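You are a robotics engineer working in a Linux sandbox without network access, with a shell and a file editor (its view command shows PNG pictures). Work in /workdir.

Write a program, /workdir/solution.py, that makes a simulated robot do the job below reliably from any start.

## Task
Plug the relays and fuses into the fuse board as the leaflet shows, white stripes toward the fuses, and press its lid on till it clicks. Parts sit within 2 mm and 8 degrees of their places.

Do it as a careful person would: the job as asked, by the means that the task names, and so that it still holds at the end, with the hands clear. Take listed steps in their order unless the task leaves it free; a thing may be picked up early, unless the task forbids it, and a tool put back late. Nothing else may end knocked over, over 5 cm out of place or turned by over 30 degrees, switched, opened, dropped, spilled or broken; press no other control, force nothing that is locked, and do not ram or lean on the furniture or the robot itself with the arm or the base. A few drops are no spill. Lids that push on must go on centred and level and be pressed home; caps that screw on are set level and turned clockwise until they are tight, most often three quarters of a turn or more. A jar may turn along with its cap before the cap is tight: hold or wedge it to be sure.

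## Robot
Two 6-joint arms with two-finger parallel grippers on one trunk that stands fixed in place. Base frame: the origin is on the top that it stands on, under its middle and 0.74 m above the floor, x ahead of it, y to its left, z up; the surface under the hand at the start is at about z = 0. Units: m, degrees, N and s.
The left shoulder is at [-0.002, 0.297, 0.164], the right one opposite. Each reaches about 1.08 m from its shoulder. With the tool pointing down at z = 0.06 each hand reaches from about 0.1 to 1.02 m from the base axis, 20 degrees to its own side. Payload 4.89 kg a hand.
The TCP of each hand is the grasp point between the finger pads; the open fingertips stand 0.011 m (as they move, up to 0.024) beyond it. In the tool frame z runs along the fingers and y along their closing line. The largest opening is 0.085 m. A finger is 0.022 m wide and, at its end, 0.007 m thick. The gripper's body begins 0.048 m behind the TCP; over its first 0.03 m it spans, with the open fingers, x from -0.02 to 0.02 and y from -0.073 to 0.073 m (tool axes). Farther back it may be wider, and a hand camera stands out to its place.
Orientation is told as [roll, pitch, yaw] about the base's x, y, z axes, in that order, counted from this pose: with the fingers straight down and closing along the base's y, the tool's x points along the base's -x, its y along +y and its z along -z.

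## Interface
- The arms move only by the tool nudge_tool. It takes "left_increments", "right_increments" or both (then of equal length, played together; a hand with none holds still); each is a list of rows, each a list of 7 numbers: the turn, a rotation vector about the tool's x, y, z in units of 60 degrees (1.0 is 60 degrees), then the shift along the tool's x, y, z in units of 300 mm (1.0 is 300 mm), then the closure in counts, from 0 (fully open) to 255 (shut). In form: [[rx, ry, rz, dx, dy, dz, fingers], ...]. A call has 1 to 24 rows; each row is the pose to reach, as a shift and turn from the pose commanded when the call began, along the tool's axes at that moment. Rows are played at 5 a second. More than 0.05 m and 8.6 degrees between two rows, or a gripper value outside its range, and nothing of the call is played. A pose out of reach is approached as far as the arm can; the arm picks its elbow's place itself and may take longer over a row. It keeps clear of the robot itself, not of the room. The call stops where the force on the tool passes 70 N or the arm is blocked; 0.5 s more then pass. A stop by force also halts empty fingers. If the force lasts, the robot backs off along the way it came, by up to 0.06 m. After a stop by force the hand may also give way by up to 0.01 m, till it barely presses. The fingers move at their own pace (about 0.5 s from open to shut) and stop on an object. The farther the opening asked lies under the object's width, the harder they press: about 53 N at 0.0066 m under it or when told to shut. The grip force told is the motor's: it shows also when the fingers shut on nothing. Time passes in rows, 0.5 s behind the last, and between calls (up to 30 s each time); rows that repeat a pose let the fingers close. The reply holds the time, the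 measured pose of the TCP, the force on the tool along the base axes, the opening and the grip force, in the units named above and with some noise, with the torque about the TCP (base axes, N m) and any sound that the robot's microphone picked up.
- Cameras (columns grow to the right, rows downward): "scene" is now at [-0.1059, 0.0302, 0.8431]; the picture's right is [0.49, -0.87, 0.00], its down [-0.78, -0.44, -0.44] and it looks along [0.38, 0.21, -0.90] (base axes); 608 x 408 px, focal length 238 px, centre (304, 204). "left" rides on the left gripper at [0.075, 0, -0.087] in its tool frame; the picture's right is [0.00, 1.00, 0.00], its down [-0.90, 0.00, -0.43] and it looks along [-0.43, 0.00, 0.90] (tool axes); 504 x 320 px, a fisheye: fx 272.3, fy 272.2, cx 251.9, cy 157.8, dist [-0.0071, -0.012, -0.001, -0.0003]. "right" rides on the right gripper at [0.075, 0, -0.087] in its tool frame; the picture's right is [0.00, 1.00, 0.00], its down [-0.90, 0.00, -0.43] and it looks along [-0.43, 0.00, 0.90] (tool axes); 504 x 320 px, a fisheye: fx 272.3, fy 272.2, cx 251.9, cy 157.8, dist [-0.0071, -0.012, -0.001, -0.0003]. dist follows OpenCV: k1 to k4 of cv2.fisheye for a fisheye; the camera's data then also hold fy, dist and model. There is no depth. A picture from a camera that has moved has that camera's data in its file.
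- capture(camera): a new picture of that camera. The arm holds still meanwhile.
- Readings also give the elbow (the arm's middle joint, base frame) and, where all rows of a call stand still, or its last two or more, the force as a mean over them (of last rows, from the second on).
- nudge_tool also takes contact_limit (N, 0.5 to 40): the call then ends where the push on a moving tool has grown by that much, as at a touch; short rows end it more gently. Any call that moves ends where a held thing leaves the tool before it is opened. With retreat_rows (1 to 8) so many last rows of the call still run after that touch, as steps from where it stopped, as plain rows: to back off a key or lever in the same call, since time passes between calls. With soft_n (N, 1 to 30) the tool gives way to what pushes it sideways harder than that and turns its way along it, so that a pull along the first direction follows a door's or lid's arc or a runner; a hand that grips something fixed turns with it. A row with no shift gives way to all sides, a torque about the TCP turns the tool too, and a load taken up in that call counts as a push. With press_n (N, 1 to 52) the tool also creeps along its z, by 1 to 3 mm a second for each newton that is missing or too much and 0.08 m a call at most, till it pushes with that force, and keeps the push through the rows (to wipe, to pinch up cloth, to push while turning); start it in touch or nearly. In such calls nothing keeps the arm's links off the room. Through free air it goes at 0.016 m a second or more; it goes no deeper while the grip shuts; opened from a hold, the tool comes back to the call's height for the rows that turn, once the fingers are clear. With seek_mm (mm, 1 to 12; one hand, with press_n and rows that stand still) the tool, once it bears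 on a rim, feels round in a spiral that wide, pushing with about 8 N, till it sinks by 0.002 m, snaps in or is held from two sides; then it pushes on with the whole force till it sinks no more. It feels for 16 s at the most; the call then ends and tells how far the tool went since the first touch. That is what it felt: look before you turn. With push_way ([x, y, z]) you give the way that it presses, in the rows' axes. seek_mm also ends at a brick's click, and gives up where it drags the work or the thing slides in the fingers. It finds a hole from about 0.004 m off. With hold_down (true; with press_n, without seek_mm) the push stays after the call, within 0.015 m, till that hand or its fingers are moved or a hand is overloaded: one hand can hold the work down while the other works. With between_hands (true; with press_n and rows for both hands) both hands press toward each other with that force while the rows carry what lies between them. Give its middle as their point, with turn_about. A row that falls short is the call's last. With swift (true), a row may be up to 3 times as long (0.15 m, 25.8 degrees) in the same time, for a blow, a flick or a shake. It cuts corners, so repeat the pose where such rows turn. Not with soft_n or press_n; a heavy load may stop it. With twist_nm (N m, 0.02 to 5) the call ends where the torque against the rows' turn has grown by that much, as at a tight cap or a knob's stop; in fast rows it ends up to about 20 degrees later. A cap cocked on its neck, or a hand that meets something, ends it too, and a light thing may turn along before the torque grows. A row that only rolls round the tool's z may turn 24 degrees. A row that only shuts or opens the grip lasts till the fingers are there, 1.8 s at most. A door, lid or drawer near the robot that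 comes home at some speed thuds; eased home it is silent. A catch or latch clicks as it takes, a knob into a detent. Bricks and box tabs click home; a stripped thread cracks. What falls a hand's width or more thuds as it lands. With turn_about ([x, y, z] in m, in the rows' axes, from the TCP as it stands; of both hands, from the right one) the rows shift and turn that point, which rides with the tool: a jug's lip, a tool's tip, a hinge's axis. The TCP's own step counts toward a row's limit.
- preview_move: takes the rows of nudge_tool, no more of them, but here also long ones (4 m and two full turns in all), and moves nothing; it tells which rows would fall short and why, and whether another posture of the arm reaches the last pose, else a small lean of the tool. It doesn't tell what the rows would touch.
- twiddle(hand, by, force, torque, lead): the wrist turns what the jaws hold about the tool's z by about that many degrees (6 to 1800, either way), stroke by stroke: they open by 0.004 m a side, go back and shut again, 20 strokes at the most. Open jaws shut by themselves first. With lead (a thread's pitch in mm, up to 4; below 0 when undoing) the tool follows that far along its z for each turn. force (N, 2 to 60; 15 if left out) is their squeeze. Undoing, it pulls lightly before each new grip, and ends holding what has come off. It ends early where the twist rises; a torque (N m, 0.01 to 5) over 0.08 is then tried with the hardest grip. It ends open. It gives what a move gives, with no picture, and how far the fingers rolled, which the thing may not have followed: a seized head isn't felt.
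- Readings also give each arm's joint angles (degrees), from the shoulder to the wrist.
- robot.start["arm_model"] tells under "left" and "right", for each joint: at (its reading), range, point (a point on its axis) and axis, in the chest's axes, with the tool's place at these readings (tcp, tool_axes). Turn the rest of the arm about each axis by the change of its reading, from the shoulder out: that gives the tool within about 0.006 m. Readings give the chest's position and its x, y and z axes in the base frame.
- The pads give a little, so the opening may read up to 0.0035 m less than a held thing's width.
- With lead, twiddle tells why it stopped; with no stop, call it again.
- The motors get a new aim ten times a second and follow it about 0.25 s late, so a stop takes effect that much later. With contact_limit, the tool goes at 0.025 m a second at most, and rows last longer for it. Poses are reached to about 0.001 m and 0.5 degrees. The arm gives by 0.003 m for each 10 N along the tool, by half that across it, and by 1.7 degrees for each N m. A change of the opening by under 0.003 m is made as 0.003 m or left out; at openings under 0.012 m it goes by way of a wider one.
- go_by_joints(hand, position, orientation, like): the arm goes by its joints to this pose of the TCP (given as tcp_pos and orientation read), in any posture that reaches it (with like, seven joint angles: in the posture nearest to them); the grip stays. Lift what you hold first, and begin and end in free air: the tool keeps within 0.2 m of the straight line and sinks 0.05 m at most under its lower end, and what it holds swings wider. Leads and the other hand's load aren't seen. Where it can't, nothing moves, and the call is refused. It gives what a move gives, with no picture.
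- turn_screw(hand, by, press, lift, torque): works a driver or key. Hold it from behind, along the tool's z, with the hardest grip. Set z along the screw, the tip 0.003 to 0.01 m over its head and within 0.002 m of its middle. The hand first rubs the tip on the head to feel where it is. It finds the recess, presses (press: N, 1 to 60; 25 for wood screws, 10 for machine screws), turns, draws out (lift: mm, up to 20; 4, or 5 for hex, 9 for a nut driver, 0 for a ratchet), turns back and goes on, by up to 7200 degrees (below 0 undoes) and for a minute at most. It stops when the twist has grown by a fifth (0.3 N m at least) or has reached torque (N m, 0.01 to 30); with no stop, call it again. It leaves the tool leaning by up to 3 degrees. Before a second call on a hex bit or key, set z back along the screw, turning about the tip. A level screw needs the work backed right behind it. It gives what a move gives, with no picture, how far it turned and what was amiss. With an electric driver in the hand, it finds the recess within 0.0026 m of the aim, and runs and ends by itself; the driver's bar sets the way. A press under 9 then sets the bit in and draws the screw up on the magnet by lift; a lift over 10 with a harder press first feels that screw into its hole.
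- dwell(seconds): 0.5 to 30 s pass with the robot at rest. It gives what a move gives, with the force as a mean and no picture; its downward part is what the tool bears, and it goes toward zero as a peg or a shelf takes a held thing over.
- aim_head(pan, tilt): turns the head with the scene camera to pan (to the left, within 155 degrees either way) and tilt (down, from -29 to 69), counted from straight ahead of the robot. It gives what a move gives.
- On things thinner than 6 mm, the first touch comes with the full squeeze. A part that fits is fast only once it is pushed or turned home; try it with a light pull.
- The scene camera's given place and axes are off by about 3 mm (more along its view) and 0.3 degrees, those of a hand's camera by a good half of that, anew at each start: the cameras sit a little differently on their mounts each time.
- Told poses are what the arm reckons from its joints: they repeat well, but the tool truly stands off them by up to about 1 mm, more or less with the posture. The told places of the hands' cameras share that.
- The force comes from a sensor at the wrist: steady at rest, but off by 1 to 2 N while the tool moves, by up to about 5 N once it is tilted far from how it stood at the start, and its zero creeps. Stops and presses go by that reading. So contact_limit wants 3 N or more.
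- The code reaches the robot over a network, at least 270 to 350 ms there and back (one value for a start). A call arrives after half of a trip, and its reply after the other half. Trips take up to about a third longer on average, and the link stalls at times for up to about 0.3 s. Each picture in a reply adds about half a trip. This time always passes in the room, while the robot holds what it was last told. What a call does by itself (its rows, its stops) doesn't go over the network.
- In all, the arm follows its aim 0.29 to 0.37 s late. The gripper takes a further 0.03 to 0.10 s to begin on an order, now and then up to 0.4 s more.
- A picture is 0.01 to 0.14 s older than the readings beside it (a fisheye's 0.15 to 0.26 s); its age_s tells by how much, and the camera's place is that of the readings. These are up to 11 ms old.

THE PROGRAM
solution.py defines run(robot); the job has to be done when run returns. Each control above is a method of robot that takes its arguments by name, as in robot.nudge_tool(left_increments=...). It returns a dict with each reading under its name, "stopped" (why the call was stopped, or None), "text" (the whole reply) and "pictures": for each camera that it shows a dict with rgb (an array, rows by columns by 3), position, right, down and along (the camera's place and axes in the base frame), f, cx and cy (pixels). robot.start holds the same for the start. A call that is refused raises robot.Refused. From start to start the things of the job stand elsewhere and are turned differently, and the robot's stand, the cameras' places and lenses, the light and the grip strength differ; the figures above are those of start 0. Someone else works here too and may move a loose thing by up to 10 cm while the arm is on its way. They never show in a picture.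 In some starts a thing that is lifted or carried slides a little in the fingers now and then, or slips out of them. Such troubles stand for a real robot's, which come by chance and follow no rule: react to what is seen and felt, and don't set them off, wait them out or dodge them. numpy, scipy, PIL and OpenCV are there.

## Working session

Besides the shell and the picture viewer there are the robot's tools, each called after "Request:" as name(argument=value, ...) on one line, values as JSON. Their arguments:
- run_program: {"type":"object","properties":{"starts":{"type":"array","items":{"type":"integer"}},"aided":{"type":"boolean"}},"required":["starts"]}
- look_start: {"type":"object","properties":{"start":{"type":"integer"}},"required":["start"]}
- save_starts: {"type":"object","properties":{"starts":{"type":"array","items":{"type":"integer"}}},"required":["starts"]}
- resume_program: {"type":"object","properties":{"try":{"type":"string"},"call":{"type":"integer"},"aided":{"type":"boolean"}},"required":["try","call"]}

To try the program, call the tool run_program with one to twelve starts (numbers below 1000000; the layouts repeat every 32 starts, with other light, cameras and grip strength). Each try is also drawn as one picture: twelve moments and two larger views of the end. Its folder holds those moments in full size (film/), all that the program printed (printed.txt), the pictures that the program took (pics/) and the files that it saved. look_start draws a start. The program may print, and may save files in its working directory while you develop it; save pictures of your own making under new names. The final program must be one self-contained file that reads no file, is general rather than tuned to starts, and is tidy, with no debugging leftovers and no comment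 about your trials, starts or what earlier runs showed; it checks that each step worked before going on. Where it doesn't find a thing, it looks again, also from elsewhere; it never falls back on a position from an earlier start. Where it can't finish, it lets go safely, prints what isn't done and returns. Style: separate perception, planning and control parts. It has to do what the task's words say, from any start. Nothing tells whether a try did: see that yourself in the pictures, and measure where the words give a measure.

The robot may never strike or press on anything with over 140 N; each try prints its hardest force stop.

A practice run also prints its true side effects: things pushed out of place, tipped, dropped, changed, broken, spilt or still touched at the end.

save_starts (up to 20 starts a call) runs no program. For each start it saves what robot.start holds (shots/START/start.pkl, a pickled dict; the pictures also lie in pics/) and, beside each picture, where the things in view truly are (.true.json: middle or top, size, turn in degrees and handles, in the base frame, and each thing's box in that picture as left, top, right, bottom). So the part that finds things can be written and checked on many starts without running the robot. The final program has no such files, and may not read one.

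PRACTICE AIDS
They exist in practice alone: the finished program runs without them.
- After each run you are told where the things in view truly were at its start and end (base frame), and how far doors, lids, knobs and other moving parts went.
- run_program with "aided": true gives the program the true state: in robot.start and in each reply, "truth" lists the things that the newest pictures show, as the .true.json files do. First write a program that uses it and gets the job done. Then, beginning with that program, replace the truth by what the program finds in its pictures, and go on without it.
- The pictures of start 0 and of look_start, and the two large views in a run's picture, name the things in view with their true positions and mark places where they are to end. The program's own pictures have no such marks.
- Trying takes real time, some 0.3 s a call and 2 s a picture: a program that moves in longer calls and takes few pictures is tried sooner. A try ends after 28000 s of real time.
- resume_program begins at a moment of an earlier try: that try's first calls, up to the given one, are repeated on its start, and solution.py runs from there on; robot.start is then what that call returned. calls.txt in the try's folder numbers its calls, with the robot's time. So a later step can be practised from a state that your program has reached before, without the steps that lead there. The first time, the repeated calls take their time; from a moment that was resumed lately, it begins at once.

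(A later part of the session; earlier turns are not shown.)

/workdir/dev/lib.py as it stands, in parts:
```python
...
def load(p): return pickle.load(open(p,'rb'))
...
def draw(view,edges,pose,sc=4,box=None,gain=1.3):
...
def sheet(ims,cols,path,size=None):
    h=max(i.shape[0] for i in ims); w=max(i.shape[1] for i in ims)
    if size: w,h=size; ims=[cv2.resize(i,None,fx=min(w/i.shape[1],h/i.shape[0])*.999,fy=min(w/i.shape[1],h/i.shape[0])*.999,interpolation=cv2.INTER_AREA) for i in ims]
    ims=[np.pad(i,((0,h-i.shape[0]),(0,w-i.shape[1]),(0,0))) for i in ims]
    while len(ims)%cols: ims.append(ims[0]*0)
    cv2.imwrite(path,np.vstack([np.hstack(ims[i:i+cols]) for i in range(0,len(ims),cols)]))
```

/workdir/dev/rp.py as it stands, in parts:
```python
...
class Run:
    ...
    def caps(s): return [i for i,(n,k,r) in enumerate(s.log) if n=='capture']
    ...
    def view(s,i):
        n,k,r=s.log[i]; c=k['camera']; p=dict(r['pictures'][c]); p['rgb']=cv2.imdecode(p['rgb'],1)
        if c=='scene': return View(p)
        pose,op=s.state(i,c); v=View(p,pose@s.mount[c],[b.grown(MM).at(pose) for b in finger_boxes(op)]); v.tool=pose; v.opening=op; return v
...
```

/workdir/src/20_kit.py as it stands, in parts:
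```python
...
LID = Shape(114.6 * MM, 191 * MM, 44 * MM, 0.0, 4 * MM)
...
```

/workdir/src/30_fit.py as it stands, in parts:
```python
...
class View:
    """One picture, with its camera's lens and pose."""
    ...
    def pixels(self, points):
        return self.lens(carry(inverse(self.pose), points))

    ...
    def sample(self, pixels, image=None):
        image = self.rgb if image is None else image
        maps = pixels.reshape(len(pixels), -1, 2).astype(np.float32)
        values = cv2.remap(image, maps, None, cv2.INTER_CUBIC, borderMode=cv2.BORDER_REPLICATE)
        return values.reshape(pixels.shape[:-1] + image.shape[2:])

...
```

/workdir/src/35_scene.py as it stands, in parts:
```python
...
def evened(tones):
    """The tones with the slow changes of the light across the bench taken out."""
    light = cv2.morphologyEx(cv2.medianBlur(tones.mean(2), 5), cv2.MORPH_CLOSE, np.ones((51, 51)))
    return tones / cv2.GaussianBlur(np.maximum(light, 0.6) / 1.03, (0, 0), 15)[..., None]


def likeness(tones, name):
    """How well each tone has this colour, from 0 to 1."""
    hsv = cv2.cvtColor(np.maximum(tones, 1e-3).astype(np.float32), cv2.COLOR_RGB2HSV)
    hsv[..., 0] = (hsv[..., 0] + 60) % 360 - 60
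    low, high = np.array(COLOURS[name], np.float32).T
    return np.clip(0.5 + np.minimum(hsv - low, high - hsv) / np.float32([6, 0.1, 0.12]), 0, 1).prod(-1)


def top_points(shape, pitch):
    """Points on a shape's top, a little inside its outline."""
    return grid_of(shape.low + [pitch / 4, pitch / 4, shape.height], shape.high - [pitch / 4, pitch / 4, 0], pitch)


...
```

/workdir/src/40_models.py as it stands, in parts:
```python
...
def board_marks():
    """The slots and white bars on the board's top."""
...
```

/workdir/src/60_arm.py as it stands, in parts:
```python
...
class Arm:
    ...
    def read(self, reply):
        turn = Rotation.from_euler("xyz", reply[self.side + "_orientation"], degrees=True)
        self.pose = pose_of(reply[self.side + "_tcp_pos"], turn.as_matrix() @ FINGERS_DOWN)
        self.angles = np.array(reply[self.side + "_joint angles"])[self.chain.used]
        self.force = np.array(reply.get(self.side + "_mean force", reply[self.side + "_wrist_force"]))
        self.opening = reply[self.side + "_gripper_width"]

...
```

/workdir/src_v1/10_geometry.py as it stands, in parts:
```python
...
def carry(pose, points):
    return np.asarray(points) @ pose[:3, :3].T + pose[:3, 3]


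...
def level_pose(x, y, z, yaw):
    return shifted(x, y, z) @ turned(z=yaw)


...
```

Request:
run_program(starts=[17,18,19,6,10,11,12,13,33,39,41,46], aided=true)

```text
start 17: the program ran to its end; ended at 628 s after 315 calls; force stops 0; side effects: none; picture: runs/019_start17/film.png
truly, at the start (base frame, m): large blue fuse middle [0.054, -0.21, 0.022], turned -57.0 degrees; large yellow fuse middle [0.084, -0.146, 0.022], turned -57.0 degrees; large red fuse middle [0.013, -0.147, 0.022], turned -57.0 degrees; large green fuse middle [0.125, -0.21, 0.022], turned -57.0 degrees; large orange fuse middle [0.033, -0.178, 0.022], turned -57.0 degrees; small yellow fuse middle [0.104, -0.178, 0.021], turned -57.0 degrees; small red fuse middle [0.075, -0.242, 0.021], turned -57.0 degrees; small blue fuse middle [0.063, -0.114, 0.021], turned -57.0 degrees; black relay middle [0.047, 0.127, 0.026], turned -105.0 degrees; grey relay middle [0.121, 0.169, 0.026], turned -105.0 degrees; green relay middle [0.063, 0.185, 0.026], turned -105.0 degrees; black relay middle [0.105, 0.111, 0.026], turned -105.0 degrees; clear lid middle [0.249, 0.204, 0.032], turned -84.0 degrees; fuse board leaflet middle [0.476, -0.071, 0.133], turned -87.0 degrees
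truly, at the end (base frame, m): large blue fuse middle [0.157, 0.022, 0.044], turned -90.0 degrees; large yellow fuse middle [0.157, -0.001, 0.045], turned -90.0 degrees; large red fuse middle [0.157, -0.024, 0.045], turned -90.0 degrees; large green fuse middle [0.157, -0.047, 0.045], turned -90.0 degrees; large orange fuse middle [0.157, -0.07, 0.044], turned -90.0 degrees; small yellow fuse middle [0.157, -0.091, 0.043], turned -90.0 degrees; small red fuse middle [0.157, -0.11, 0.043], turned -90.0 degrees; small blue fuse middle [0.157, -0.129, 0.043], turned -90.0 degrees; black relay middle [0.207, 0.016, 0.048], turned -90.0 degrees; grey relay middle [0.207, -0.028, 0.048], turned -90.0 degrees; green relay middle [0.207, -0.072, 0.048], turned -90.0 degrees; black relay middle [0.207, -0.116, 0.048], turned -90.0 degrees; clear lid middle [0.18, -0.05, 0.064], turned -90.0 degrees

start 18: the program ran to its end; ended at 573 s after 304 calls; force stops 0; side effects: none; picture: runs/019_start18/film.png
truly, at the start (base frame, m): large blue fuse middle [0.171, -0.28, 0.022], turned -104.0 degrees; large yellow fuse middle [0.239, -0.257, 0.022], turned -104.0 degrees; large red fuse middle [0.189, -0.206, 0.022], turned -104.0 degrees; large green fuse middle [0.221, -0.331, 0.022], turned -104.0 degrees; large orange fuse middle [0.18, -0.243, 0.022], turned -104.0 degrees; small yellow fuse middle [0.23, -0.294, 0.021], turned -104.0 degrees; small red fuse middle [0.162, -0.317, 0.021], turned -104.0 degrees; small blue fuse middle [0.247, -0.22, 0.021], turned -104.0 degrees; black relay middle [0.079, 0.212, 0.026], turned -70.0 degrees; grey relay middle [0.114, 0.289, 0.026], turned -70.0 degrees; black relay middle [0.135, 0.233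, 0.026], turned -70.0 degrees; clear lid middle [0.255, 0.216, 0.032], turned -95.0 degrees; fuse board leaflet middle [0.487, 0.091, 0.133], turned -103.0 degrees; fuse block middle [0.205, -0.268, 0.009], turned -104.0 degrees
truly, at the end (base frame, m): large blue fuse middle [0.157, 0.072, 0.044], turned -90.0 degrees; large yellow fuse middle [0.157, 0.049, 0.045], turned -90.0 degrees; large red fuse middle [0.157, 0.026, 0.044], turned -90.0 degrees; large green fuse middle [0.157, 0.003, 0.045], turned -90.0 degrees; large orange fuse middle [0.157, -0.02, 0.045], turned -90.0 degrees; small yellow fuse middle [0.157, -0.041, 0.043], turned -90.0 degrees; small red fuse middle [0.157, -0.06, 0.043], turned -90.0 degrees; small blue fuse middle [0.157, -0.079, 0.043], turned -90.0 degrees; black relay middle [0.207, 0.066, 0.048], turned -90.0 degrees; grey relay middle [0.207, 0.022, 0.048], turned -90.0 degrees; green relay middle [0.207, -0.022, 0.048], turned -90.0 degrees; black relay middle [0.207, -0.066, 0.048], turned -90.0 degrees; clear lid middle [0.18, 0.0, 0.064], turned -90.0 degrees

start 19: the program ran to its end; ended at 626 s after 326 calls; force stops 0; side effects: none; picture: runs/019_start19/film.png
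truly, at the start (base frame, m): large blue fuse middle [0.027, -0.258, 0.022], turned -90.0 degrees; large yellow fuse middle [0.087, -0.219, 0.022], turned -90.0 degrees; large red fuse middle [0.027, -0.182, 0.022], turned -90.0 degrees; large green fuse middle [0.087, -0.295, 0.022], turned -90.0 degrees; large orange fuse middle [0.027, -0.22, 0.022], turned -90.0 degrees; small yellow fuse middle [0.087, -0.257, 0.021], turned -90.0 degrees; small blue fuse middle [0.087, -0.181, 0.021], turned -90.0 degrees; black relay middle [0.049, 0.214, 0.026], turned -73.0 degrees; grey relay middle [0.089, 0.289, 0.026], turned -73.0 degrees; green relay middle [0.031, 0.271, 0.026], turned -73.0 degrees; black relay middle [0.106, 0.231, 0.026], turned -73.0 degrees; clear lid middle [0.222, 0.215, 0.032], turned -94.0 degrees; fuse board leaflet middle [0.427, 0.074, 0.133], turned -90.0 degrees; fuse block middle [0.057, -0.238, 0.009], turned -90.0 degrees
truly, at the end (base frame, m): large blue fuse middle [0.157, 0.072, 0.044], turned -90.0 degrees; large yellow fuse middle [0.157, 0.049, 0.044], turned -90.0 degrees; large red fuse middle [0.157, 0.026, 0.045], turned -90.0 degrees; large green fuse middle [0.157, 0.003, 0.044], turned -90.0 degrees; large orange fuse middle [0.157, -0.02, 0.045], turned -90.0 degrees; small yellow fuse middle [0.157, -0.041, 0.043], turned -90.0 degrees; small red fuse middle [0.157, -0.06, 0.043], turned -90.0 degrees; small blue fuse middle [0.157, -0.079, 0.043], turned -90.0 degrees; black relay middle [0.207, 0.066, 0.048], turned -90.0 degrees; grey relay middle [0.207, 0.022, 0.048], turned -90.0 degrees; green relay middle [0.207, -0.022, 0.048], turned -90.0 degrees; black relay middle [0.207, -0.066, 0.048], turned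 -90.0 degrees; clear lid middle [0.18, 0.0, 0.064], turned -90.0 degrees

start 6: the program ran to its end; ended at 564 s after 314 calls; force stops 0; side effects: none; picture: runs/019_start6/film.png
truly, at the start (base frame, m): large blue fuse middle [0.018, -0.201, 0.022], turned -94.0 degrees; large yellow fuse middle [0.081, -0.167, 0.022], turned -94.0 degrees; large red fuse middle [0.023, -0.126, 0.022], turned -94.0 degrees; large green fuse middle [0.076, -0.243, 0.022], turned -94.0 degrees; large orange fuse middle [0.021, -0.164, 0.022], turned -94.0 degrees; black relay middle [0.008, 0.147, 0.026], turned -92.0 degrees; grey relay middle [0.07, 0.205, 0.026], turned -92.0 degrees; green relay middle [0.01, 0.207, 0.026], turned -92.0 degrees; black relay middle [0.068, 0.145, 0.026], turned -92.0 degrees; clear lid middle [0.238, 0.193, 0.032], turned -88.0 degrees; fuse board leaflet middle [0.433, -0.073, 0.133], turned -96.0 degrees
truly, at the end (base frame, m): large blue fuse middle [0.157, 0.022, 0.044], turned -90.0 degrees; large yellow fuse middle [0.157, -0.001, 0.044], turned -90.0 degrees; large red fuse middle [0.157, -0.024, 0.045], turned -90.0 degrees; large green fuse middle [0.157, -0.047, 0.045], turned -90.0 degrees; large orange fuse middle [0.157, -0.07, 0.044], turned -90.0 degrees; small yellow fuse middle [0.157, -0.091, 0.043], turned -90.0 degrees; small red fuse middle [0.157, -0.11, 0.043], turned -90.0 degrees; small blue fuse middle [0.157, -0.129, 0.043], turned -90.0 degrees; black relay middle [0.207, 0.016, 0.048], turned -90.0 degrees; grey relay middle [0.207, -0.028, 0.048], turned -90.0 degrees; green relay middle [0.207, -0.072, 0.048], turned -90.0 degrees; black relay middle [0.207, -0.116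, 0.048], turned -90.0 degrees; clear lid middle [0.18, -0.05, 0.064], turned -90.0 degrees

start 10: the program ran to its end; ended at 584 s after 314 calls; force stops 0; side effects: none; picture: runs/019_start10/film.png
truly, at the start (base frame, m): large blue fuse middle [0.198, -0.309, 0.022], turned -95.0 degrees; large yellow fuse middle [0.261, -0.277, 0.022], turned -95.0 degrees; large red fuse middle [0.205, -0.233, 0.022], turned -95.0 degrees; large green fuse middle [0.254, -0.352, 0.022], turned -95.0 degrees; large orange fuse middle [0.201, -0.271, 0.022], turned -95.0 degrees; small yellow fuse middle [0.257, -0.314, 0.021], turned -95.0 degrees; small red fuse middle [0.194, -0.347, 0.021], turned -95.0 degrees; small blue fuse middle [0.264, -0.239, 0.021], turned -95.0 degrees; black relay middle [0.034, 0.135, 0.026], turned -114.0 degrees; grey relay middle [0.113, 0.166, 0.026], turned -114.0 degrees; green relay middle [0.058, 0.19, 0.026], turned -114.0 degrees; black relay middle [0.089, 0.111, 0.026], turned -114.0 degrees; clear lid middle [0.252, 0.271, 0.032], turned -101.0 degrees; fuse board leaflet middle [0.482, 0.018, 0.133], turned -98.0 degrees; fuse block middle [0.229, -0.293, 0.009], turned -95.0 degrees
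truly, at the end (base frame, m): large blue fuse middle [0.157, 0.072, 0.044], turned -90.0 degrees; large yellow fuse middle [0.157, 0.049, 0.044], turned -90.0 degrees; large red fuse middle [0.157, 0.026, 0.045], turned -90.0 degrees; large green fuse middle [0.157, 0.003, 0.045], turned -90.0 degrees; large orange fuse middle [0.157, -0.02, 0.045], turned -90.0 degrees; small yellow fuse middle [0.157, -0.041, 0.043], turned -90.0 degrees; small red fuse middle [0.157, -0.06, 0.043], turned -90.0 degrees; small blue fuse middle [0.157, -0.079, 0.043], turned -90.0 degrees; black relay middle [0.207, -0.066, 0.048], turned -90.0 degrees; grey relay middle [0.207, 0.022, 0.048], turned -90.0 degrees; green relay middle [0.207, -0.022, 0.048], turned -90.0 degrees; black relay middle [0.207, 0.066, 0.048], turned -90.0 degrees; clear lid middle [0.18, 0.0, 0.064], turned -90.0 degrees

start 11: the program ran to its end; ended at 591 s after 323 calls; force stops 0; side effects: none; picture: runs/019_start11/film.png
truly, at the start (base frame, m): large blue fuse middle [0.125, -0.259, 0.022], turned -124.0 degrees; large yellow fuse middle [0.196, -0.261, 0.022], turned -124.0 degrees; large red fuse middle [0.167, -0.196, 0.022], turned -124.0 degrees; large green fuse middle [0.153, -0.324, 0.022], turned -124.0 degrees; large orange fuse middle [0.146, -0.228, 0.022], turned -124.0 degrees; small yellow fuse middle [0.174, -0.293, 0.021], turned -124.0 degrees; small red fuse middle [0.103, -0.291, 0.021], turned -124.0 degrees; small blue fuse middle [0.217, -0.23, 0.021], turned -124.0 degrees; black relay middle [0.066, 0.214, 0.026], turned -94.0 degrees; grey relay middle [0.13, 0.269, 0.026], turned -94.0 degrees; green relay middle [0.07, 0.274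, 0.026], turned -94.0 degrees; black relay middle [0.126, 0.21, 0.026], turned -94.0 degrees; clear lid middle [0.243, 0.259, 0.032], turned -89.0 degrees; fuse board leaflet middle [0.466, -0.046, 0.133], turned -83.0 degrees; fuse block middle [0.16, -0.26, 0.009], turned -124.0 degrees
truly, at the end (base frame, m): large blue fuse middle [0.157, 0.072, 0.044], turned -90.0 degrees; large yellow fuse middle [0.157, 0.049, 0.045], turned -90.0 degrees; large red fuse middle [0.157, 0.026, 0.044], turned -90.0 degrees; large green fuse middle [0.157, 0.003, 0.045], turned -90.0 degrees; large orange fuse middle [0.157, -0.02, 0.044], turned -90.0 degrees; small yellow fuse middle [0.157, -0.041, 0.043], turned -90.0 degrees; small red fuse middle [0.157, -0.06, 0.043], turned -90.0 degrees; small blue fuse middle [0.157, -0.079, 0.043], turned -90.0 degrees; black relay middle [0.207, 0.066, 0.048], turned -90.0 degrees; grey relay middle [0.207, 0.022, 0.048], turned -90.0 degrees; green relay middle [0.207, -0.022, 0.048], turned -90.0 degrees; black relay middle [0.207, -0.066, 0.048], turned -90.0 degrees; clear lid middle [0.18, 0.0, 0.064], turned -90.0 degrees

start 12: the program ran to its end; ended at 579 s after 304 calls; force stops 0; side effects: none; picture: runs/019_start12/film.png
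truly, at the start (base frame, m): large blue fuse middle [0.037, -0.192, 0.022], turned -93.0 degrees; large yellow fuse middle [0.099, -0.158, 0.022], turned -93.0 degrees; large red fuse middle [0.041, -0.116, 0.022], turned -93.0 degrees; large green fuse middle [0.095, -0.233, 0.022], turned -93.0 degrees; large orange fuse middle [0.039, -0.154, 0.022], turned -93.0 degrees; black relay middle [0.024, 0.205, 0.026], turned -76.0 degrees; green relay middle [0.01, 0.264, 0.026], turned -76.0 degrees; black relay middle [0.082, 0.22, 0.026], turned -76.0 degrees; clear lid middle [0.27, 0.274, 0.032], turned -58.0 degrees; fuse board leaflet middle [0.39, -0.08, 0.133], turned -82.0 degrees
truly, at the end (base frame, m): large blue fuse middle [0.157, 0.072, 0.045], turned -90.0 degrees; large yellow fuse middle [0.157, 0.049, 0.044], turned -90.0 degrees; large red fuse middle [0.157, 0.026, 0.045], turned -90.0 degrees; large green fuse middle [0.157, 0.003, 0.044], turned -90.0 degrees; large orange fuse middle [0.157, -0.02, 0.045], turned -90.0 degrees; small yellow fuse middle [0.157, -0.041, 0.043], turned -90.0 degrees; small red fuse middle [0.157, -0.06, 0.043], turned -90.0 degrees; small blue fuse middle [0.157, -0.079, 0.043], turned -90.0 degrees; black relay middle [0.207, 0.066, 0.048], turned -90.0 degrees; grey relay middle [0.207, 0.022, 0.048], turned -90.0 degrees; green relay middle [0.207, -0.022, 0.048], turned -90.0 degrees; black relay middle [0.207, -0.066, 0.048], turned -90.0 degrees; clear lid middle [0.18, 0.0, 0.064], turned -90.0 degrees

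start 13: the program ran to its end; ended at 597 s after 308 calls; force stops 0; side effects: none; picture: runs/019_start13/film.png
truly, at the start (base frame, m): large blue fuse middle [0.054, -0.199, 0.022], turned -62.0 degrees; large yellow fuse middle [0.089, -0.138, 0.022], turned -62.0 degrees; large red fuse middle [0.019, -0.132, 0.022], turned -62.0 degrees; large green fuse middle [0.125, -0.205, 0.022], turned -62.0 degrees; large orange fuse middle [0.036, -0.166, 0.022], turned -62.0 degrees; black relay middle [0.069, 0.154, 0.026], turned -92.0 degrees; grey relay middle [0.131, 0.212, 0.026], turned -92.0 degrees; green relay middle [0.071, 0.214, 0.026], turned -92.0 degrees; black relay middle [0.129, 0.152, 0.026], turned -92.0 degrees; clear lid middle [0.25, 0.258, 0.032], turned -85.0 degrees; fuse board leaflet middle [0.462, -0.125, 0.133], turned -70.0 degrees
truly, at the end (base frame, m): large blue fuse middle [0.157, 0.072, 0.045], turned -90.0 degrees; large yellow fuse middle [0.157, 0.049, 0.045], turned -90.0 degrees; large red fuse middle [0.157, 0.026, 0.044], turned -90.0 degrees; large green fuse middle [0.157, 0.003, 0.044], turned -90.0 degrees; large orange fuse middle [0.157, -0.02, 0.045], turned -90.0 degrees; small yellow fuse middle [0.157, -0.041, 0.043], turned -90.0 degrees; small red fuse middle [0.157, -0.06, 0.043], turned -90.0 degrees; small blue fuse middle [0.157, -0.079, 0.043], turned -90.0 degrees; black relay middle [0.207, 0.066, 0.048], turned -90.0 degrees; grey relay middle [0.207, 0.022, 0.048], turned -90.0 degrees; green relay middle [0.207, -0.022, 0.048], turned -90.0 degrees; black relay middle [0.207, -0.066, 0.048], turned -90.0 degrees; clear lid middle [0.18, 0.0, 0.064], turned -90.0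 degrees

start 33: the program ran to its end; ended at 581 s after 304 calls; force stops 0; side effects: none; picture: runs/019_start33/film.png
truly, at the start (base frame, m): large blue fuse middle [0.207, -0.232, 0.022], turned -83.0 degrees; large yellow fuse middle [0.262, -0.187, 0.022], turned -83.0 degrees; large red fuse middle [0.198, -0.157, 0.022], turned -83.0 degrees; large green fuse middle [0.272, -0.262, 0.022], turned -83.0 degrees; large orange fuse middle [0.202, -0.194, 0.022], turned -83.0 degrees; small yellow fuse middle [0.267, -0.224, 0.021], turned -83.0 degrees; small red fuse middle [0.212, -0.27, 0.021], turned -83.0 degrees; small blue fuse middle [0.257, -0.149, 0.021], turned -83.0 degrees; black relay middle [0.01, 0.169, 0.026], turned -87.0 degrees; grey relay middle [0.067, 0.232, 0.026], turned -87.0 degrees; green relay middle [0.007, 0.229, 0.026], turned -87.0 degrees; black relay middle [0.07, 0.172, 0.026], turned -87.0 degrees; clear lid middle [0.212, 0.261, 0.032], turned -68.0 degrees; fuse board leaflet middle [0.463, -0.025, 0.133], turned -103.0 degrees; fuse block middle [0.235, -0.209, 0.009], turned -83.0 degrees
truly, at the end (base frame, m): large blue fuse middle [0.157, 0.072, 0.044], turned -90.0 degrees; large yellow fuse middle [0.157, 0.049, 0.044], turned -90.0 degrees; large red fuse middle [0.157, 0.026, 0.045], turned -90.0 degrees; large green fuse middle [0.157, 0.003, 0.045], turned -90.0 degrees; large orange fuse middle [0.157, -0.02, 0.044], turned -90.0 degrees; small yellow fuse middle [0.157, -0.041, 0.043], turned -90.0 degrees; small red fuse middle [0.157, -0.06, 0.043], turned -90.0 degrees; small blue fuse middle [0.157, -0.079, 0.043], turned -90.0 degrees; black relay middle [0.207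, 0.066, 0.048], turned -90.0 degrees; grey relay middle [0.207, 0.022, 0.048], turned -90.0 degrees; green relay middle [0.207, -0.022, 0.048], turned -90.0 degrees; black relay middle [0.207, -0.066, 0.048], turned -90.0 degrees; clear lid middle [0.18, 0.0, 0.064], turned -90.0 degrees

start 39: the program ran to its end; ended at 931 s after 736 calls; force stops 0; side effects: none; picture: runs/019_start39/film.png
truly, at the start (base frame, m): large blue fuse middle [0.052, -0.191, 0.022], turned -69.0 degrees; large yellow fuse middle [0.094, -0.134, 0.022], turned -69.0 degrees; large red fuse middle [0.025, -0.12, 0.022], turned -69.0 degrees; large green fuse middle [0.121, -0.205, 0.022], turned -69.0 degrees; large orange fuse middle [0.038, -0.155, 0.022], turned -69.0 degrees; black relay middle [0.076, 0.198, 0.026], turned -56.0 degrees; green relay middle [0.042, 0.248, 0.026], turned -56.0 degrees; black relay middle [0.126, 0.232, 0.026], turned -56.0 degrees; clear lid middle [0.257, 0.258, 0.032], turned -95.0 degrees; fuse board leaflet middle [0.494, -0.093, 0.133], turned -90.0 degrees
truly, at the end (base frame, m): large blue fuse middle [0.157, 0.072, 0.044], turned -90.0 degrees; large yellow fuse middle [0.157, 0.049, 0.045], turned -90.0 degrees; large red fuse middle [0.157, 0.026, 0.044], turned -90.0 degrees; large green fuse middle [0.157, 0.003, 0.044], turned -90.0 degrees; large orange fuse middle [0.157, -0.02, 0.045], turned -90.0 degrees; small yellow fuse middle [0.157, -0.041, 0.043], turned -90.0 degrees; small red fuse middle [0.157, -0.06, 0.043], turned -90.0 degrees; small blue fuse middle [0.157, -0.079, 0.043], turned -90.0 degrees; black relay middle [0.207, 0.066, 0.048], turned -90.0 degrees; grey relay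 middle [0.207, 0.022, 0.048], turned -90.0 degrees; green relay middle [0.207, -0.022, 0.048], turned -90.0 degrees; black relay middle [0.207, -0.066, 0.048], turned -90.0 degrees; clear lid middle [0.257, 0.258, 0.032], turned -95.0 degrees
Not done: the lid (it is no longer where it was).

start 41: the program ran to its end; ended at 600 s after 314 calls; force stops 0; side effects: none; picture: runs/019_start41/film.png
truly, at the start (base frame, m): large blue fuse middle [0.183, -0.261, 0.022], turned -54.0 degrees; large yellow fuse middle [0.209, -0.195, 0.022], turned -54.0 degrees; large red fuse middle [0.138, -0.2, 0.022], turned -54.0 degrees; large green fuse middle [0.254, -0.256, 0.022], turned -54.0 degrees; large orange fuse middle [0.16, -0.23, 0.022], turned -54.0 degrees; small yellow fuse middle [0.231, -0.226, 0.021], turned -54.0 degrees; small red fuse middle [0.205, -0.292, 0.021], turned -54.0 degrees; small blue fuse middle [0.186, -0.164, 0.021], turned -54.0 degrees; black relay middle [0.017, 0.155, 0.026], turned -123.0 degrees; grey relay middle [0.1, 0.172, 0.026], turned -123.0 degrees; green relay middle [0.05, 0.205, 0.026], turned -123.0 degrees; black relay middle [0.067, 0.122, 0.026], turned -123.0 degrees; clear lid middle [0.254, 0.271, 0.032], turned -76.0 degrees; fuse board leaflet middle [0.484, -0.012, 0.133], turned -87.0 degrees; fuse block middle [0.196, -0.228, 0.009], turned -54.0 degrees
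truly, at the end (base frame, m): large blue fuse middle [0.157, 0.072, 0.045], turned -90.0 degrees; large yellow fuse middle [0.157, 0.049, 0.045], turned -90.0 degrees; large red fuse middle [0.157, 0.026, 0.044], turned -90.0 degrees; large green fuse middle [0.157, 0.003, 0.045], turned -90.0 degrees; large orange fuse middle [0.157, -0.02, 0.045], turned -90.0 degrees; small yellow fuse middle [0.157, -0.041, 0.043], turned -90.0 degrees; small red fuse middle [0.157, -0.06, 0.043], turned -90.0 degrees; small blue fuse middle [0.157, -0.079, 0.043], turned -90.0 degrees; black relay middle [0.207, -0.066, 0.048], turned -90.0 degrees; grey relay middle [0.207, 0.022, 0.048], turned -90.0 degrees; green relay middle [0.207, -0.022, 0.048], turned -90.0 degrees; black relay middle [0.207, 0.066, 0.048], turned -90.0 degrees; clear lid middle [0.18, 0.0, 0.064], turned -90.0 degrees

start 46: the program ran to its end; ended at 618 s after 330 calls; force stops 0; side effects: none; picture: runs/019_start46/film.png
truly, at the start (base frame, m): large blue fuse middle [0.041, -0.192, 0.022], turned -123.0 degrees; large yellow fuse middle [0.112, -0.192, 0.022], turned -123.0 degrees; large red fuse middle [0.082, -0.128, 0.022], turned -123.0 degrees; large orange fuse middle [0.061, -0.16, 0.022], turned -123.0 degrees; black relay middle [0.062, 0.211, 0.026], turned -87.0 degrees; grey relay middle [0.119, 0.274, 0.026], turned -87.0 degrees; black relay middle [0.122, 0.214, 0.026], turned -87.0 degrees; clear lid middle [0.263, 0.232, 0.032], turned -83.0 degrees; fuse board leaflet middle [0.481, 0.005, 0.133], turned -82.0 degrees
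truly, at the end (base frame, m): large blue fuse middle [0.157, 0.072, 0.044], turned -90.0 degrees; large yellow fuse middle [0.157, 0.049, 0.045], turned -90.0 degrees; large red fuse middle [0.157, 0.026, 0.045], turned -90.0 degrees; large green fuse middle [0.157, 0.003, 0.044], turned -90.0 degrees; large orange fuse middle [0.157, -0.02, 0.044], turned -90.0 degrees; small yellow fuse middle [0.157, -0.041, 0.043], turned -90.0 degrees; small red fuse middle [0.157, -0.06, 0.043], turned -90.0 degrees; small blue fuse middle [0.157, -0.079, 0.043], turned -90.0 degrees; black relay middle [0.207, 0.066, 0.048], turned -90.0 degrees; grey relay middle [0.207, 0.022, 0.048], turned -90.0 degrees; green relay middle [0.207, -0.022, 0.048], turned -90.0 degrees; black relay middle [0.207, -0.066, 0.048], turned -90.0 degrees; clear lid middle [0.18, 0.0, 0.064], turned -90.0 degrees
```

```bash
cd /workdir && grep -H -E "TROUBLE|seek \[|REFUSED" runs/019_*/trace.txt | cut -c1-150; grep -H " slide " runs/019_*/trace.txt | awk '{ if ($3>1.6 || $3<-1.6) print }'; sed -n '/step the lid/,$p' runs/019_start39/trace.txt | cut -c1-160 | head -70
```

```text
runs/019_start17/trace.txt:[140] seek [156.6 -70.2  68.9] [-0.71  0.88  8.94] True
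runs/019_start17/trace.txt:[159] seek [156.6 -47.2  69.2] [-1.15  0.86  9.38] True
runs/019_start17/trace.txt:[182] seek [156.7 -25.8  70.1] [-0.96  0.44  9.2 ] True
runs/019_start17/trace.txt:[201] seek [156.8  -1.8  71.4] [-0.29  1.01  9.2 ] True
runs/019_start17/trace.txt:[220] seek [156.9  21.6  68.7] [-0.32  0.84  9.29] True
runs/019_start17/trace.txt:[239] seek [ 156.  -127.2   69.7] [ 0.04 -0.23  9.69] False
runs/019_start17/trace.txt:[259] seek [ 156.3 -110.    66.9] [ 0.35  1.72 10.6 ] True
runs/019_start17/trace.txt:[278] seek [156.4 -90.9  66.3] [-0.36  1.37  9.72] True
runs/019_start39/trace.txt:[367] TROUBLE it is no longer where it was
runs/019_start39/trace.txt:[459] TROUBLE it is no longer where it was
runs/019_start39/trace.txt:[583] TROUBLE it is no longer where it was
runs/019_start39/trace.txt:[731] TROUBLE it is no longer where it was
runs/019_start46/trace.txt:[132] TROUBLE it is no longer where it was
runs/019_start10/trace.txt:[234] slide 4.000 0.671
runs/019_start11/trace.txt:[36] slide 3.000 0.528
runs/019_start11/trace.txt:[74] slide 2.000 0.716
runs/019_start11/trace.txt:[312] slide 4.500 0.577
runs/019_start17/trace.txt:[54] slide 4.000 0.406
runs/019_start17/trace.txt:[196] slide 3.000 0.824
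runs/019_start41/trace.txt:[143] slide 3.500 0.466
runs/019_start41/trace.txt:[272] slide 2.000 0.736
runs/019_start6/trace.txt:[220] slide 2.500 0.765
[279] step the lid
[367] locate [ 22.79 346.68] 48.922 0.0773
[367] TROUBLE it is no longer where it was
[372] sweep 0.726
[372] sweep 0.980
[372] sweep 0.887
[372] sweep 0.881
[372] sweep 0.881
[372] sweep 0.887
[459] locate [ 23.88 345.42] 50.103 0.0880
[459] TROUBLE it is no longer where it was
[464] sweep 0.727
[464] sweep 0.977
[464] sweep 0.887
[464] sweep 0.882
[464] sweep 0.882
[464] sweep 0.887
[583] locate [ 26.33 364.07] 32.636 0.0704
[583] TROUBLE it is no longer where it was
[588] sweep 0.725
[588] sweep 0.982
[588] sweep 0.887
[588] sweep 0.881
[588] sweep 0.881
[588] sweep 0.887
[731] locate [ 35.96 369.03] 32.083 0.0576
[731] TROUBLE it is no longer where it was
[731] step parking the arm
[736] sweep 0.727
[736] sweep 0.982
[736] sweep 0.888
[736] sweep 0.882
[736] sweep 0.882
[736] sweep 0.888
real 3367 s
```

View /workdir/runs/019_start39/film.png

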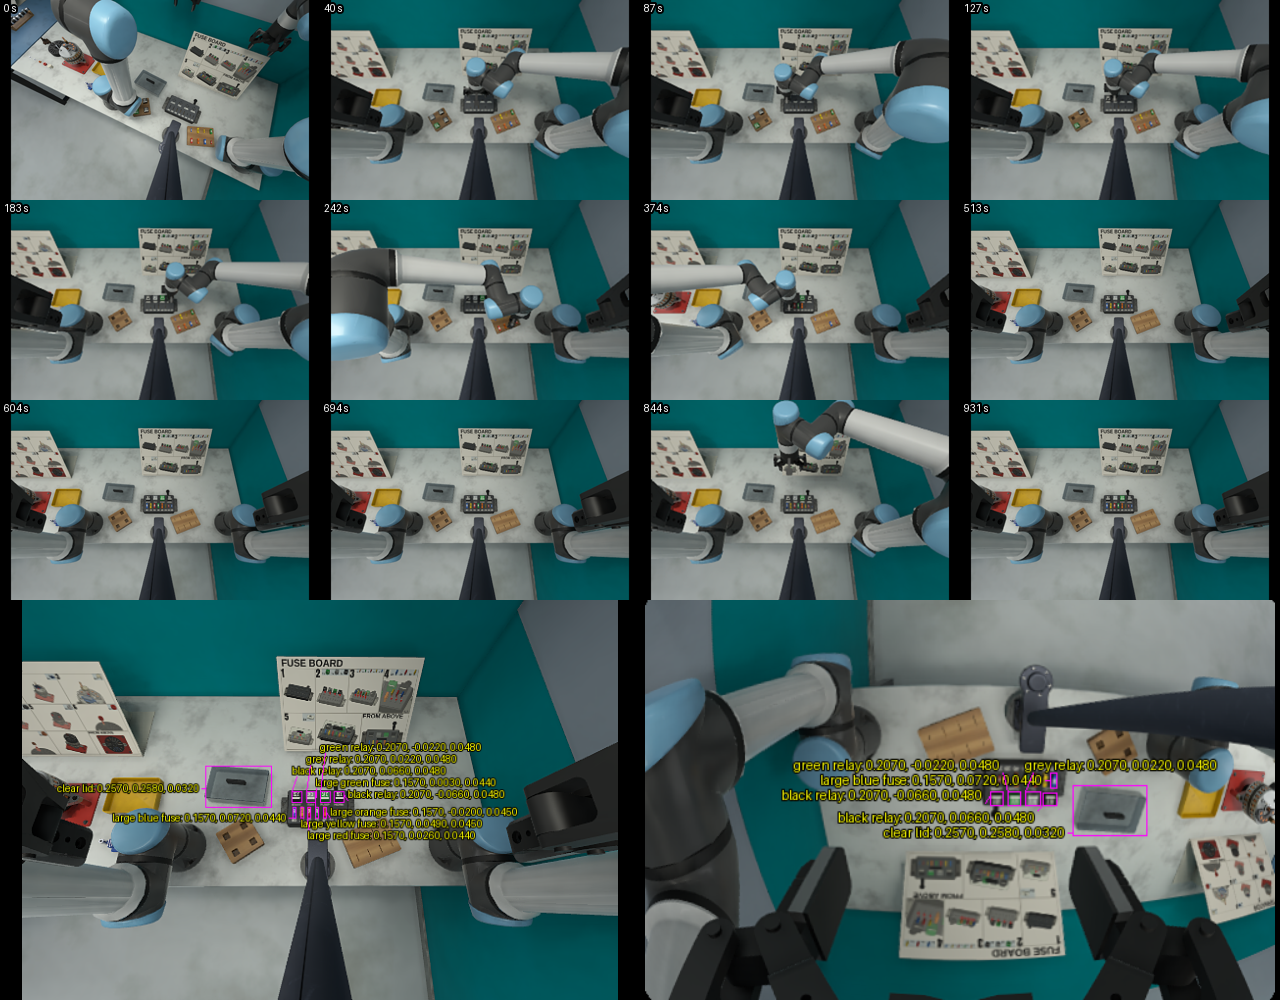

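```bash
cd /workdir && cat runs/019_start46/trace.txt | sed -n '/step looking/,$p' | awk 'NR>60 && NR<125' | cut -c1-170; echo; grep -A32 "step the large 40" runs/019_start17/trace.txt | cut -c1-170
```

```text
[109] sweep 0.888
[109] sweep 0.890
[109] sweep 0.890
[109] sweep 0.888
[109] step the large 40 A fuse
[122] calibrate [ 0.99  0.66 -0.    0.02 -0.03  0.06 -0.19 -0.68 -2.18 -0.02  0.23  0.12] 0.905
[128] locate [  76.38 -192.11] -32.830 0.914
[128] scores [0.95 0.77 0.96 0.9  0.9  0.98 1.   0.89]
[128] parts [('red', 19, -33), ('blue', 29, -33), ('orange', 29, -33), ('red', 29, -33), ('green', 29, -33), ('yellow', 19, -33), ('yellow', 29, -33), ('blue', 19, -33)]
[129] hold orange 0.0000 -90.000
[132] measure orange [-0.3   0.46 -0.   -0.   -0.   -0.07] 0.398 0.590
[132] TROUBLE it is no longer where it was
[139] sweep 0.844
[139] sweep 0.998
[139] sweep 0.887
[139] sweep 0.890
[139] sweep 0.890
[139] sweep 0.887
[147] locate [  76.3  -192.17] -32.808 0.926
[147] scores [0.94 0.77 0.98 0.92 0.87 0.97 1.   0.84]
[147] parts [('red', 19, -33), ('blue', 29, -33), ('orange', 29, -33), ('red', 29, -33), ('green', 29, -33), ('yellow', 19, -33), ('yellow', 29, -33), ('blue', 19, -33)]
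[148] hold orange 0.0000 -90.000
[151] measure orange [-0.19 -0.15 -0.   -0.   -0.   -0.11] 0.602 0.585
[152] settle [ 0.15  0.24 -0.02]
[157] slide 0.0000 0.632
[158] settle [-0.16  0.34 -0.12]
[159] push 12 -2.300 [-0.65  0.9   6.18] False
[160] push 22 -4.600 [-0.48  1.52 10.44] False
[161] push 18 0.200 [-1.51  4.5  19.65] True
[165] measure orange [ 0.22 -0.94  0.    0.    0.    0.05] 0.843 0.736
[165] step the large 30 A fuse
[166] hold green 0.0000 -90.000
[169] measure green [-0.05 -0.59 -0.   -0.   -0.   -0.3 ] 0.542 0.750
[170] settle [ 0.07 -0.5  -0.22]
[175] slide 1.000 0.786
[176] settle [-0.86  0.5   0.09]
[177] settle [ 0.14 -0.4  -0.11]
[178] push 12 -2.600 [-0.41 -2.    4.52] False
[179] push 22 -3.800 [-0.68 -1.4  10.47] False
[180] push 18 0.1000 [ 0.4   0.19 18.42] True
[184] measure green [ 0.42 -0.51  0.   -0.    0.   -0.47] 0.699 0.719
[184] step the large 50 A fuse
[185] hold red 0.0000 -90.000
[188] measure red [-0.15 -0.49 -0.   -0.   -0.   -0.39] 0.687 0.757
[189] settle [ 0.08  0.57 -0.22]
[194] slide 0.0000 0.796
[195] settle [-0.37  0.5  -0.39]
[196] push 12 -2.700 [-0.66  0.18  4.94] False
[197] push 22 -4.100 [-1.64  2.29 11.96] False
[198] push 18 -0.0000 [-2.81  4.24 19.18] True
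[202] measure red [ 0.37 -0.49  0.    0.    0.    0.43] 0.759 0.769
[202] step the large 20 A fuse
[203] hold yellow 0.0000 -90.000
[206] measure yellow [ 0.   -0.63  0.    0.   -0.   -0.26] 0.687 0.765
[207] settle [-0.43 -0.39  0.18]
[212] slide 0.500 0.843
[213] settle [-0.17 -0.32 -0.28]
[214] push 12 -2.700 [-0.24 -1.47  3.88] False
[215] push 22 -4.500 [-1.87 -0.57 11.62] False
[216] push 18 0.300 [-2.61  1.06 20.43] True
[220] measure yellow [ 0.51 -0.26  0.    0.    0.    0.07] 0.711 0.829
[220] step the large 60 A fuse
[221] hold blue 0.0000 -90.000
[224] measure blue [ 0.04 -0.68 -0.   -0.   -0.   -0.24] 0.723 0.754

[106] step the large 40 A fuse
[119] calibrate [ 0.07 -1.06  0.   -0.   -0.01  0.14  0.56 -1.11  1.88 -0.17  0.09  0.04] 0.650
[125] locate [  68.78 -177.93] 32.704 0.956
[125] scores [0.97 0.82 0.99 0.78 0.92 1.   1.   0.82]
[125] parts [('red', 19, 33), ('blue', 29, 33), ('orange', 29, 33), ('red', 29, 33), ('green', 29, 33), ('yellow', 19, 33), ('yellow', 29, 33), ('blue', 19, 33)]
[126] hold orange 0.0000 -90.000
[129] measure orange [-0.24 -0.34 -0.    0.    0.    0.02] 0.807 0.646
[130] settle [-0.15 -0.16 -0.02]
[135] slide 0.0000 0.540
[136] settle [-0.08 -0.11  0.09]
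[137] push 12 0.0000 [-1.17  2.99 10.67] False
[138] push 22 0.0000 [-2.05  5.81 21.  ] False
[140] REPLY nudge_tool stopped in row 2 (left hand): it sank and bears again, or is held from two sides; the commanded pose is now the measured one ['heard: snap', 'stopp
[140] seek [156.6 -70.2  68.9] [-0.71  0.88  8.94] True
[144] measure orange [ 0.6  -0.67 -0.    0.   -0.   -0.26] 0.482 0.427
[144] step the large 30 A fuse
[145] hold green 0.0000 -90.000
[148] measure green [ 0.03 -0.64  0.   -0.    0.    0.07] 0.639 0.727
[149] settle [ 0.49 -0.31 -0.32]
[154] slide 1.000 0.771
[155] settle [-0.08 -0.04  0.19]
[156] push 12 0.0000 [-1.45  3.   11.41] False
[157] push 22 -0.1000 [-2.44  5.89 21.99] False
[159] REPLY nudge_tool stopped in row 2 (left hand): it sank and bears again, or is held from two sides; the commanded pose is now the measured one ['heard: snap', 'stopp
[159] seek [156.6 -47.2  69.2] [-1.15  0.86  9.38] True
[163] measure green [ 0.43 -0.46 -0.   -0.   -0.   -0.06] 0.530 0.526
[163] step the large 50 A fuse
[168] hold red 8.000 -90.000
[171] measure red [-0.59 -0.59 -0.   -0.   -0.   -0.03] 0.614 0.764
[172] settle [-0.28 -0.06  0.38]
[177] slide 1.000 0.755
[178] settle [ 0.01 -0.17  0.18]
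[179] push 12 0.300 [-1.39  4.37 14.28] False
```

```bash
cd /workdir && cat > dev/t13.py <<'E'
exec(open('/workdir/dev/rp.py').read())
# lid tones over all runs with logs
for d in sorted(glob.glob('/workdir/runs/01[5-9]*')):
    try: st,log=load(d+'/log.pkl')
    except Exception as e: continue
    for i,(n,k,r) in enumerate(log):
        if n=='capture' and k['camera']=='scene':
            p=dict(r['pictures']['scene']); p['rgb']=cv2.imdecode(p['rgb'],1); v=View(p)
            t=[t for t in r.get('truth',[]) if 'lid' in t['name']]
            if not t: continue
            t=t[0]; c=t['centre']
            if c[2]>0.04: continue
            pose=level_pose(c[0],c[1],0,t['yaw']+90)
            tones=evened(v.tones)
            px=v.pixels(carry(pose,top_points(LID,0.012)))
            s=v.sample(px[None],tones)[0]; hsv=cv2.cvtColor(s[None].astype(np.float32),cv2.COLOR_RGB2HSV)[0]
            raw=v.sample(px[None],v.tones)[0]
            print(d[-12:],i,np.percentile(hsv[:,2],[15,50,85]),np.median(hsv[:,:2],0),'raw',np.median(raw.max(1)).round(2), 'like',likeness(s[None],'lid').mean().round(2), np.median(v.rgb[v.rgb.shape[0]//2]))
            break
E
python dev/t13.py
```

```text
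s/016_start1 6 [0.591 0.656 0.709] [207.087   0.099] raw 0.64 like 0.86 74.0
s/016_start2 6 [0.548 0.64  0.697] [203.549   0.103] raw 0.64 like 0.76 78.0
s/016_start3 6 [0.571 0.644 0.712] [209.053   0.105] raw 0.64 like 0.77 78.0
s/016_start4 6 [0.553 0.624 0.689] [204.935   0.106] raw 0.64 like 0.78 76.0
/017_start10 6 [0.569 0.646 0.697] [207.926   0.095] raw 0.65 like 0.79 75.0
/017_start11 6 [0.599 0.68  0.761] [207.227   0.107] raw 0.65 like 0.8 108.0
/017_start12 5 [0.59  0.627 0.675] [204.57    0.105] raw 0.65 like 0.87 80.0
/017_start13 5 [0.564 0.634 0.69 ] [206.823   0.103] raw 0.66 like 0.72 100.0
/017_start14 6 [0.572 0.654 0.706] [205.27    0.105] raw 0.66 like 0.86 95.0
/017_start15 6 [0.575 0.635 0.687] [203.637   0.104] raw 0.64 like 0.84 83.0
/017_start16 6 [0.583 0.65  0.7  ] [208.101   0.091] raw 0.65 like 0.85 63.0
s/017_start5 6 [0.57  0.661 0.722] [207.053   0.101] raw 0.66 like 0.76 87.0
s/017_start6 6 [0.561 0.639 0.682] [205.871   0.103] raw 0.66 like 0.83 100.5
s/017_start7 5 [0.576 0.639 0.696] [206.412   0.098] raw 0.64 like 0.85 115.0
s/017_start8 6 [0.536 0.624 0.685] [205.75    0.109] raw 0.63 like 0.78 92.0
s/017_start9 6 [0.585 0.642 0.696] [206.247   0.1  ] raw 0.64 like 0.82 84.0
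/018_start15 6 [0.571 0.633 0.687] [203.925   0.103] raw 0.64 like 0.83 84.0
s/018_start2 6 [0.544 0.64  0.698] [202.759   0.102] raw 0.64 like 0.76 77.0
/019_start10 6 [0.57  0.644 0.693] [207.482   0.094] raw 0.65 like 0.79 75.0
/019_start11 6 [0.598 0.682 0.76 ] [207.665   0.106] raw 0.65 like 0.8 106.0
/019_start12 5 [0.591 0.627 0.672] [204.724   0.105] raw 0.65 like 0.87 80.0
/019_start13 5 [0.557 0.631 0.689] [206.65    0.104] raw 0.66 like 0.72 101.0
/019_start17 6 [0.553 0.631 0.701] [206.245   0.104] raw 0.63 like 0.66 76.0
/019_start18 6 [0.549 0.641 0.694] [204.399   0.096] raw 0.65 like 0.76 74.0
/019_start19 6 [0.565 0.644 0.69 ] [205.52    0.098] raw 0.66 like 0.82 73.5
/019_start33 6 [0.574 0.645 0.745] [207.495   0.096] raw 0.65 like 0.74 71.0
/019_start39 5 [0.563 0.631 0.684] [204.445   0.095] raw 0.63 like 0.81 78.0
/019_start41 6 [0.57  0.628 0.719] [205.936   0.098] raw 0.62 like 0.74 67.0
/019_start46 6 [0.567 0.651 0.723] [207.825   0.105] raw 0.65 like 0.79 80.0
s/019_start6 6 [0.562 0.639 0.684] [205.745   0.104] raw 0.66 like 0.84 101.5
```

```bash
cd /workdir && grep -H " calibrate " runs/018*/trace.txt runs/019*/trace.txt | sed 's/runs.0..//; s/.trace.txt//' | cut -c1-140; cat > dev/t14.py <<'E'
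exec(open('/workdir/dev/rp.py').read())
r=Run('019_start17')
cs=[j for j in r.caps() if j<119][-4:]
print(r.board)
ims=[draw(r.view(j),board_marks(),r.board['left'],3) for j in cs]
sheet(ims,2,'/workdir/tmp/a.png',(760,520))
E
python dev/t14.py
```

```text
_start15:[20] calibrate [ 0.2   0.07 -0.    0.02  0.07 -0.2  -2.19 -0.9  -0.8  -0.39  0.3   0.18] 0.964
_start15:[120] calibrate [ 3.33 -0.23 -0.    0.03 -0.01 -0.    1.55  0.45 -0.38 -0.08  0.03 -0.03] 0.954
_start2:[20] calibrate [ 0.59 -0.11  0.   -0.08  0.01  0.35  1.45 -0.3   1.11 -0.17 -0.01 -0.04] 0.970
_start2:[118] calibrate [ 2.24  0.67  0.    0.11 -0.   -0.05 -0.92 -1.07  0.5  -0.32  0.16  0.09] 0.966
_start10:[20] calibrate [-1.54 -2.15  0.    0.05  0.04 -0.09  2.54 -0.76  0.   -0.05  0.38  0.11] 0.980
_start10:[128] calibrate [ 2.68 -0.1  -0.    0.07 -0.    0.08  1.43 -0.26 -2.55 -0.07  0.26  0.09] 0.959
_start11:[20] calibrate [ 0.57  2.49 -0.   -0.07  0.    0.12  0.47  2.28 -0.12 -0.08  0.22  0.08] 0.968
_start11:[119] calibrate [ 0.63 -4.27 -0.    0.   -0.02 -0.01  0.12  1.74 -2.21 -0.34  0.08  0.03] 0.961
_start12:[19] calibrate [ 2.92 -3.17  0.   -0.13 -0.01  0.02  0.25 -1.05  1.89  0.08  0.03 -0.  ] 0.963
_start12:[120] calibrate [ 0.46 -0.04 -0.    0.09 -0.03  0.15  1.06  0.28 -1.76  0.06 -0.07 -0.03] 0.945
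_start13:[19] calibrate [ 3.21 -2.41  0.   -0.03  0.   -0.06  0.05  0.67  4.66  0.01  0.04  0.01] 0.968
_start13:[118] calibrate [-0.13  2.16 -0.   -0.02  0.    0.08 -1.37 -1.01 -0.66  0.02 -0.06  0.  ] 0.934
_start17:[20] calibrate [ 1.94 -4.09 -0.   -0.01 -0.03 -0.09 -0.91  3.1  -0.43 -0.07  0.07  0.07] 0.971
_start17:[119] calibrate [ 0.07 -1.06  0.   -0.   -0.01  0.14  0.56 -1.11  1.88 -0.17  0.09  0.04] 0.650
_start18:[20] calibrate [ 1.62  0.52 -0.    0.03 -0.05  0.02 -0.51 -1.81 -1.25 -0.26  0.11  0.05] 0.965
_start18:[119] calibrate [ 2.27  0.53  0.    0.04 -0.03  0.06  0.2   0.27  1.3  -0.05 -0.04 -0.02] 0.949
_start19:[20] calibrate [ 1.77 -1.29 -0.    0.09  0.    0.04 -0.6   0.32 -0.09  0.2   0.15  0.09] 0.958
_start19:[127] calibrate [ 1.56 -1.5   0.    0.08  0.02 -0.27 -1.06  1.9   1.58 -0.06  0.04  0.04] 0.957
_start33:[20] calibrate [ 0.55  0.64 -0.    0.03 -0.03  0.1   0.67  1.63 -0.4   0.08  0.14  0.06] 0.964
_start33:[119] calibrate [ 4.32  0.82  0.   -0.02  0.    0.07  2.31  0.06  0.5  -0.04 -0.04 -0.08] 0.935
_start39:[19] calibrate [ 0.06 -0.11 -0.   -0.02 -0.02  0.01  0.78 -0.54 -0.98 -0.3   0.18  0.03] 0.954
_start39:[119] calibrate [ 2.85 -0.63  0.   -0.06  0.02  0.18  0.94  0.3   2.02  0.03 -0.07 -0.05] 0.941
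_start41:[20] calibrate [ 1.71  1.05  0.    0.11  0.05 -0.16 -0.35  1.44  0.48 -0.1   0.2   0.11] 0.960
_start41:[127] calibrate [-0.79 -3.88 -0.    0.01 -0.07  0.1  -1.65  1.85 -3.54 -0.15  0.03  0.07] 0.958
_start46:[20] calibrate [ 1.8  -0.71  0.    0.01 -0.04  0.22  0.04 -0.17  0.23 -0.09  0.09  0.05] 0.964
_start46:[122] calibrate [ 0.99  0.66 -0.    0.02 -0.03  0.06 -0.19 -0.68 -2.18 -0.02  0.23  0.12] 0.905
_start6:[20] calibrate [-1.87 -0.66  0.   -0.04  0.01 -0.27  0.83  0.05  1.03 -0.11 -0.1  -0.07] 0.963
_start6:[128] calibrate [-1.14 -2.24  0.   -0.03 -0.01 -0.13 -2.88  0.92  2.26 -0.53 -0.19 -0.01] 0.955
{'right': array([[ 1.   ,  0.003, -0.   ,  0.18 ],
       [-0.003,  1.   ,  0.   , -0.05 ],
       [ 0.   , -0.   ,  1.   ,  0.04 ],
       [ 0.   ,  0.   ,  0.   ,  1.   ]]), 'left': array([[ 1.   ,  0.004, -0.001,  0.176],
       [-0.004,  1.   ,  0.   , -0.05 ],
       [ 0.001, -0.   ,  1.   ,  0.04 ],
       [ 0.   ,  0.   ,  0.   ,  1.   ]])}
```

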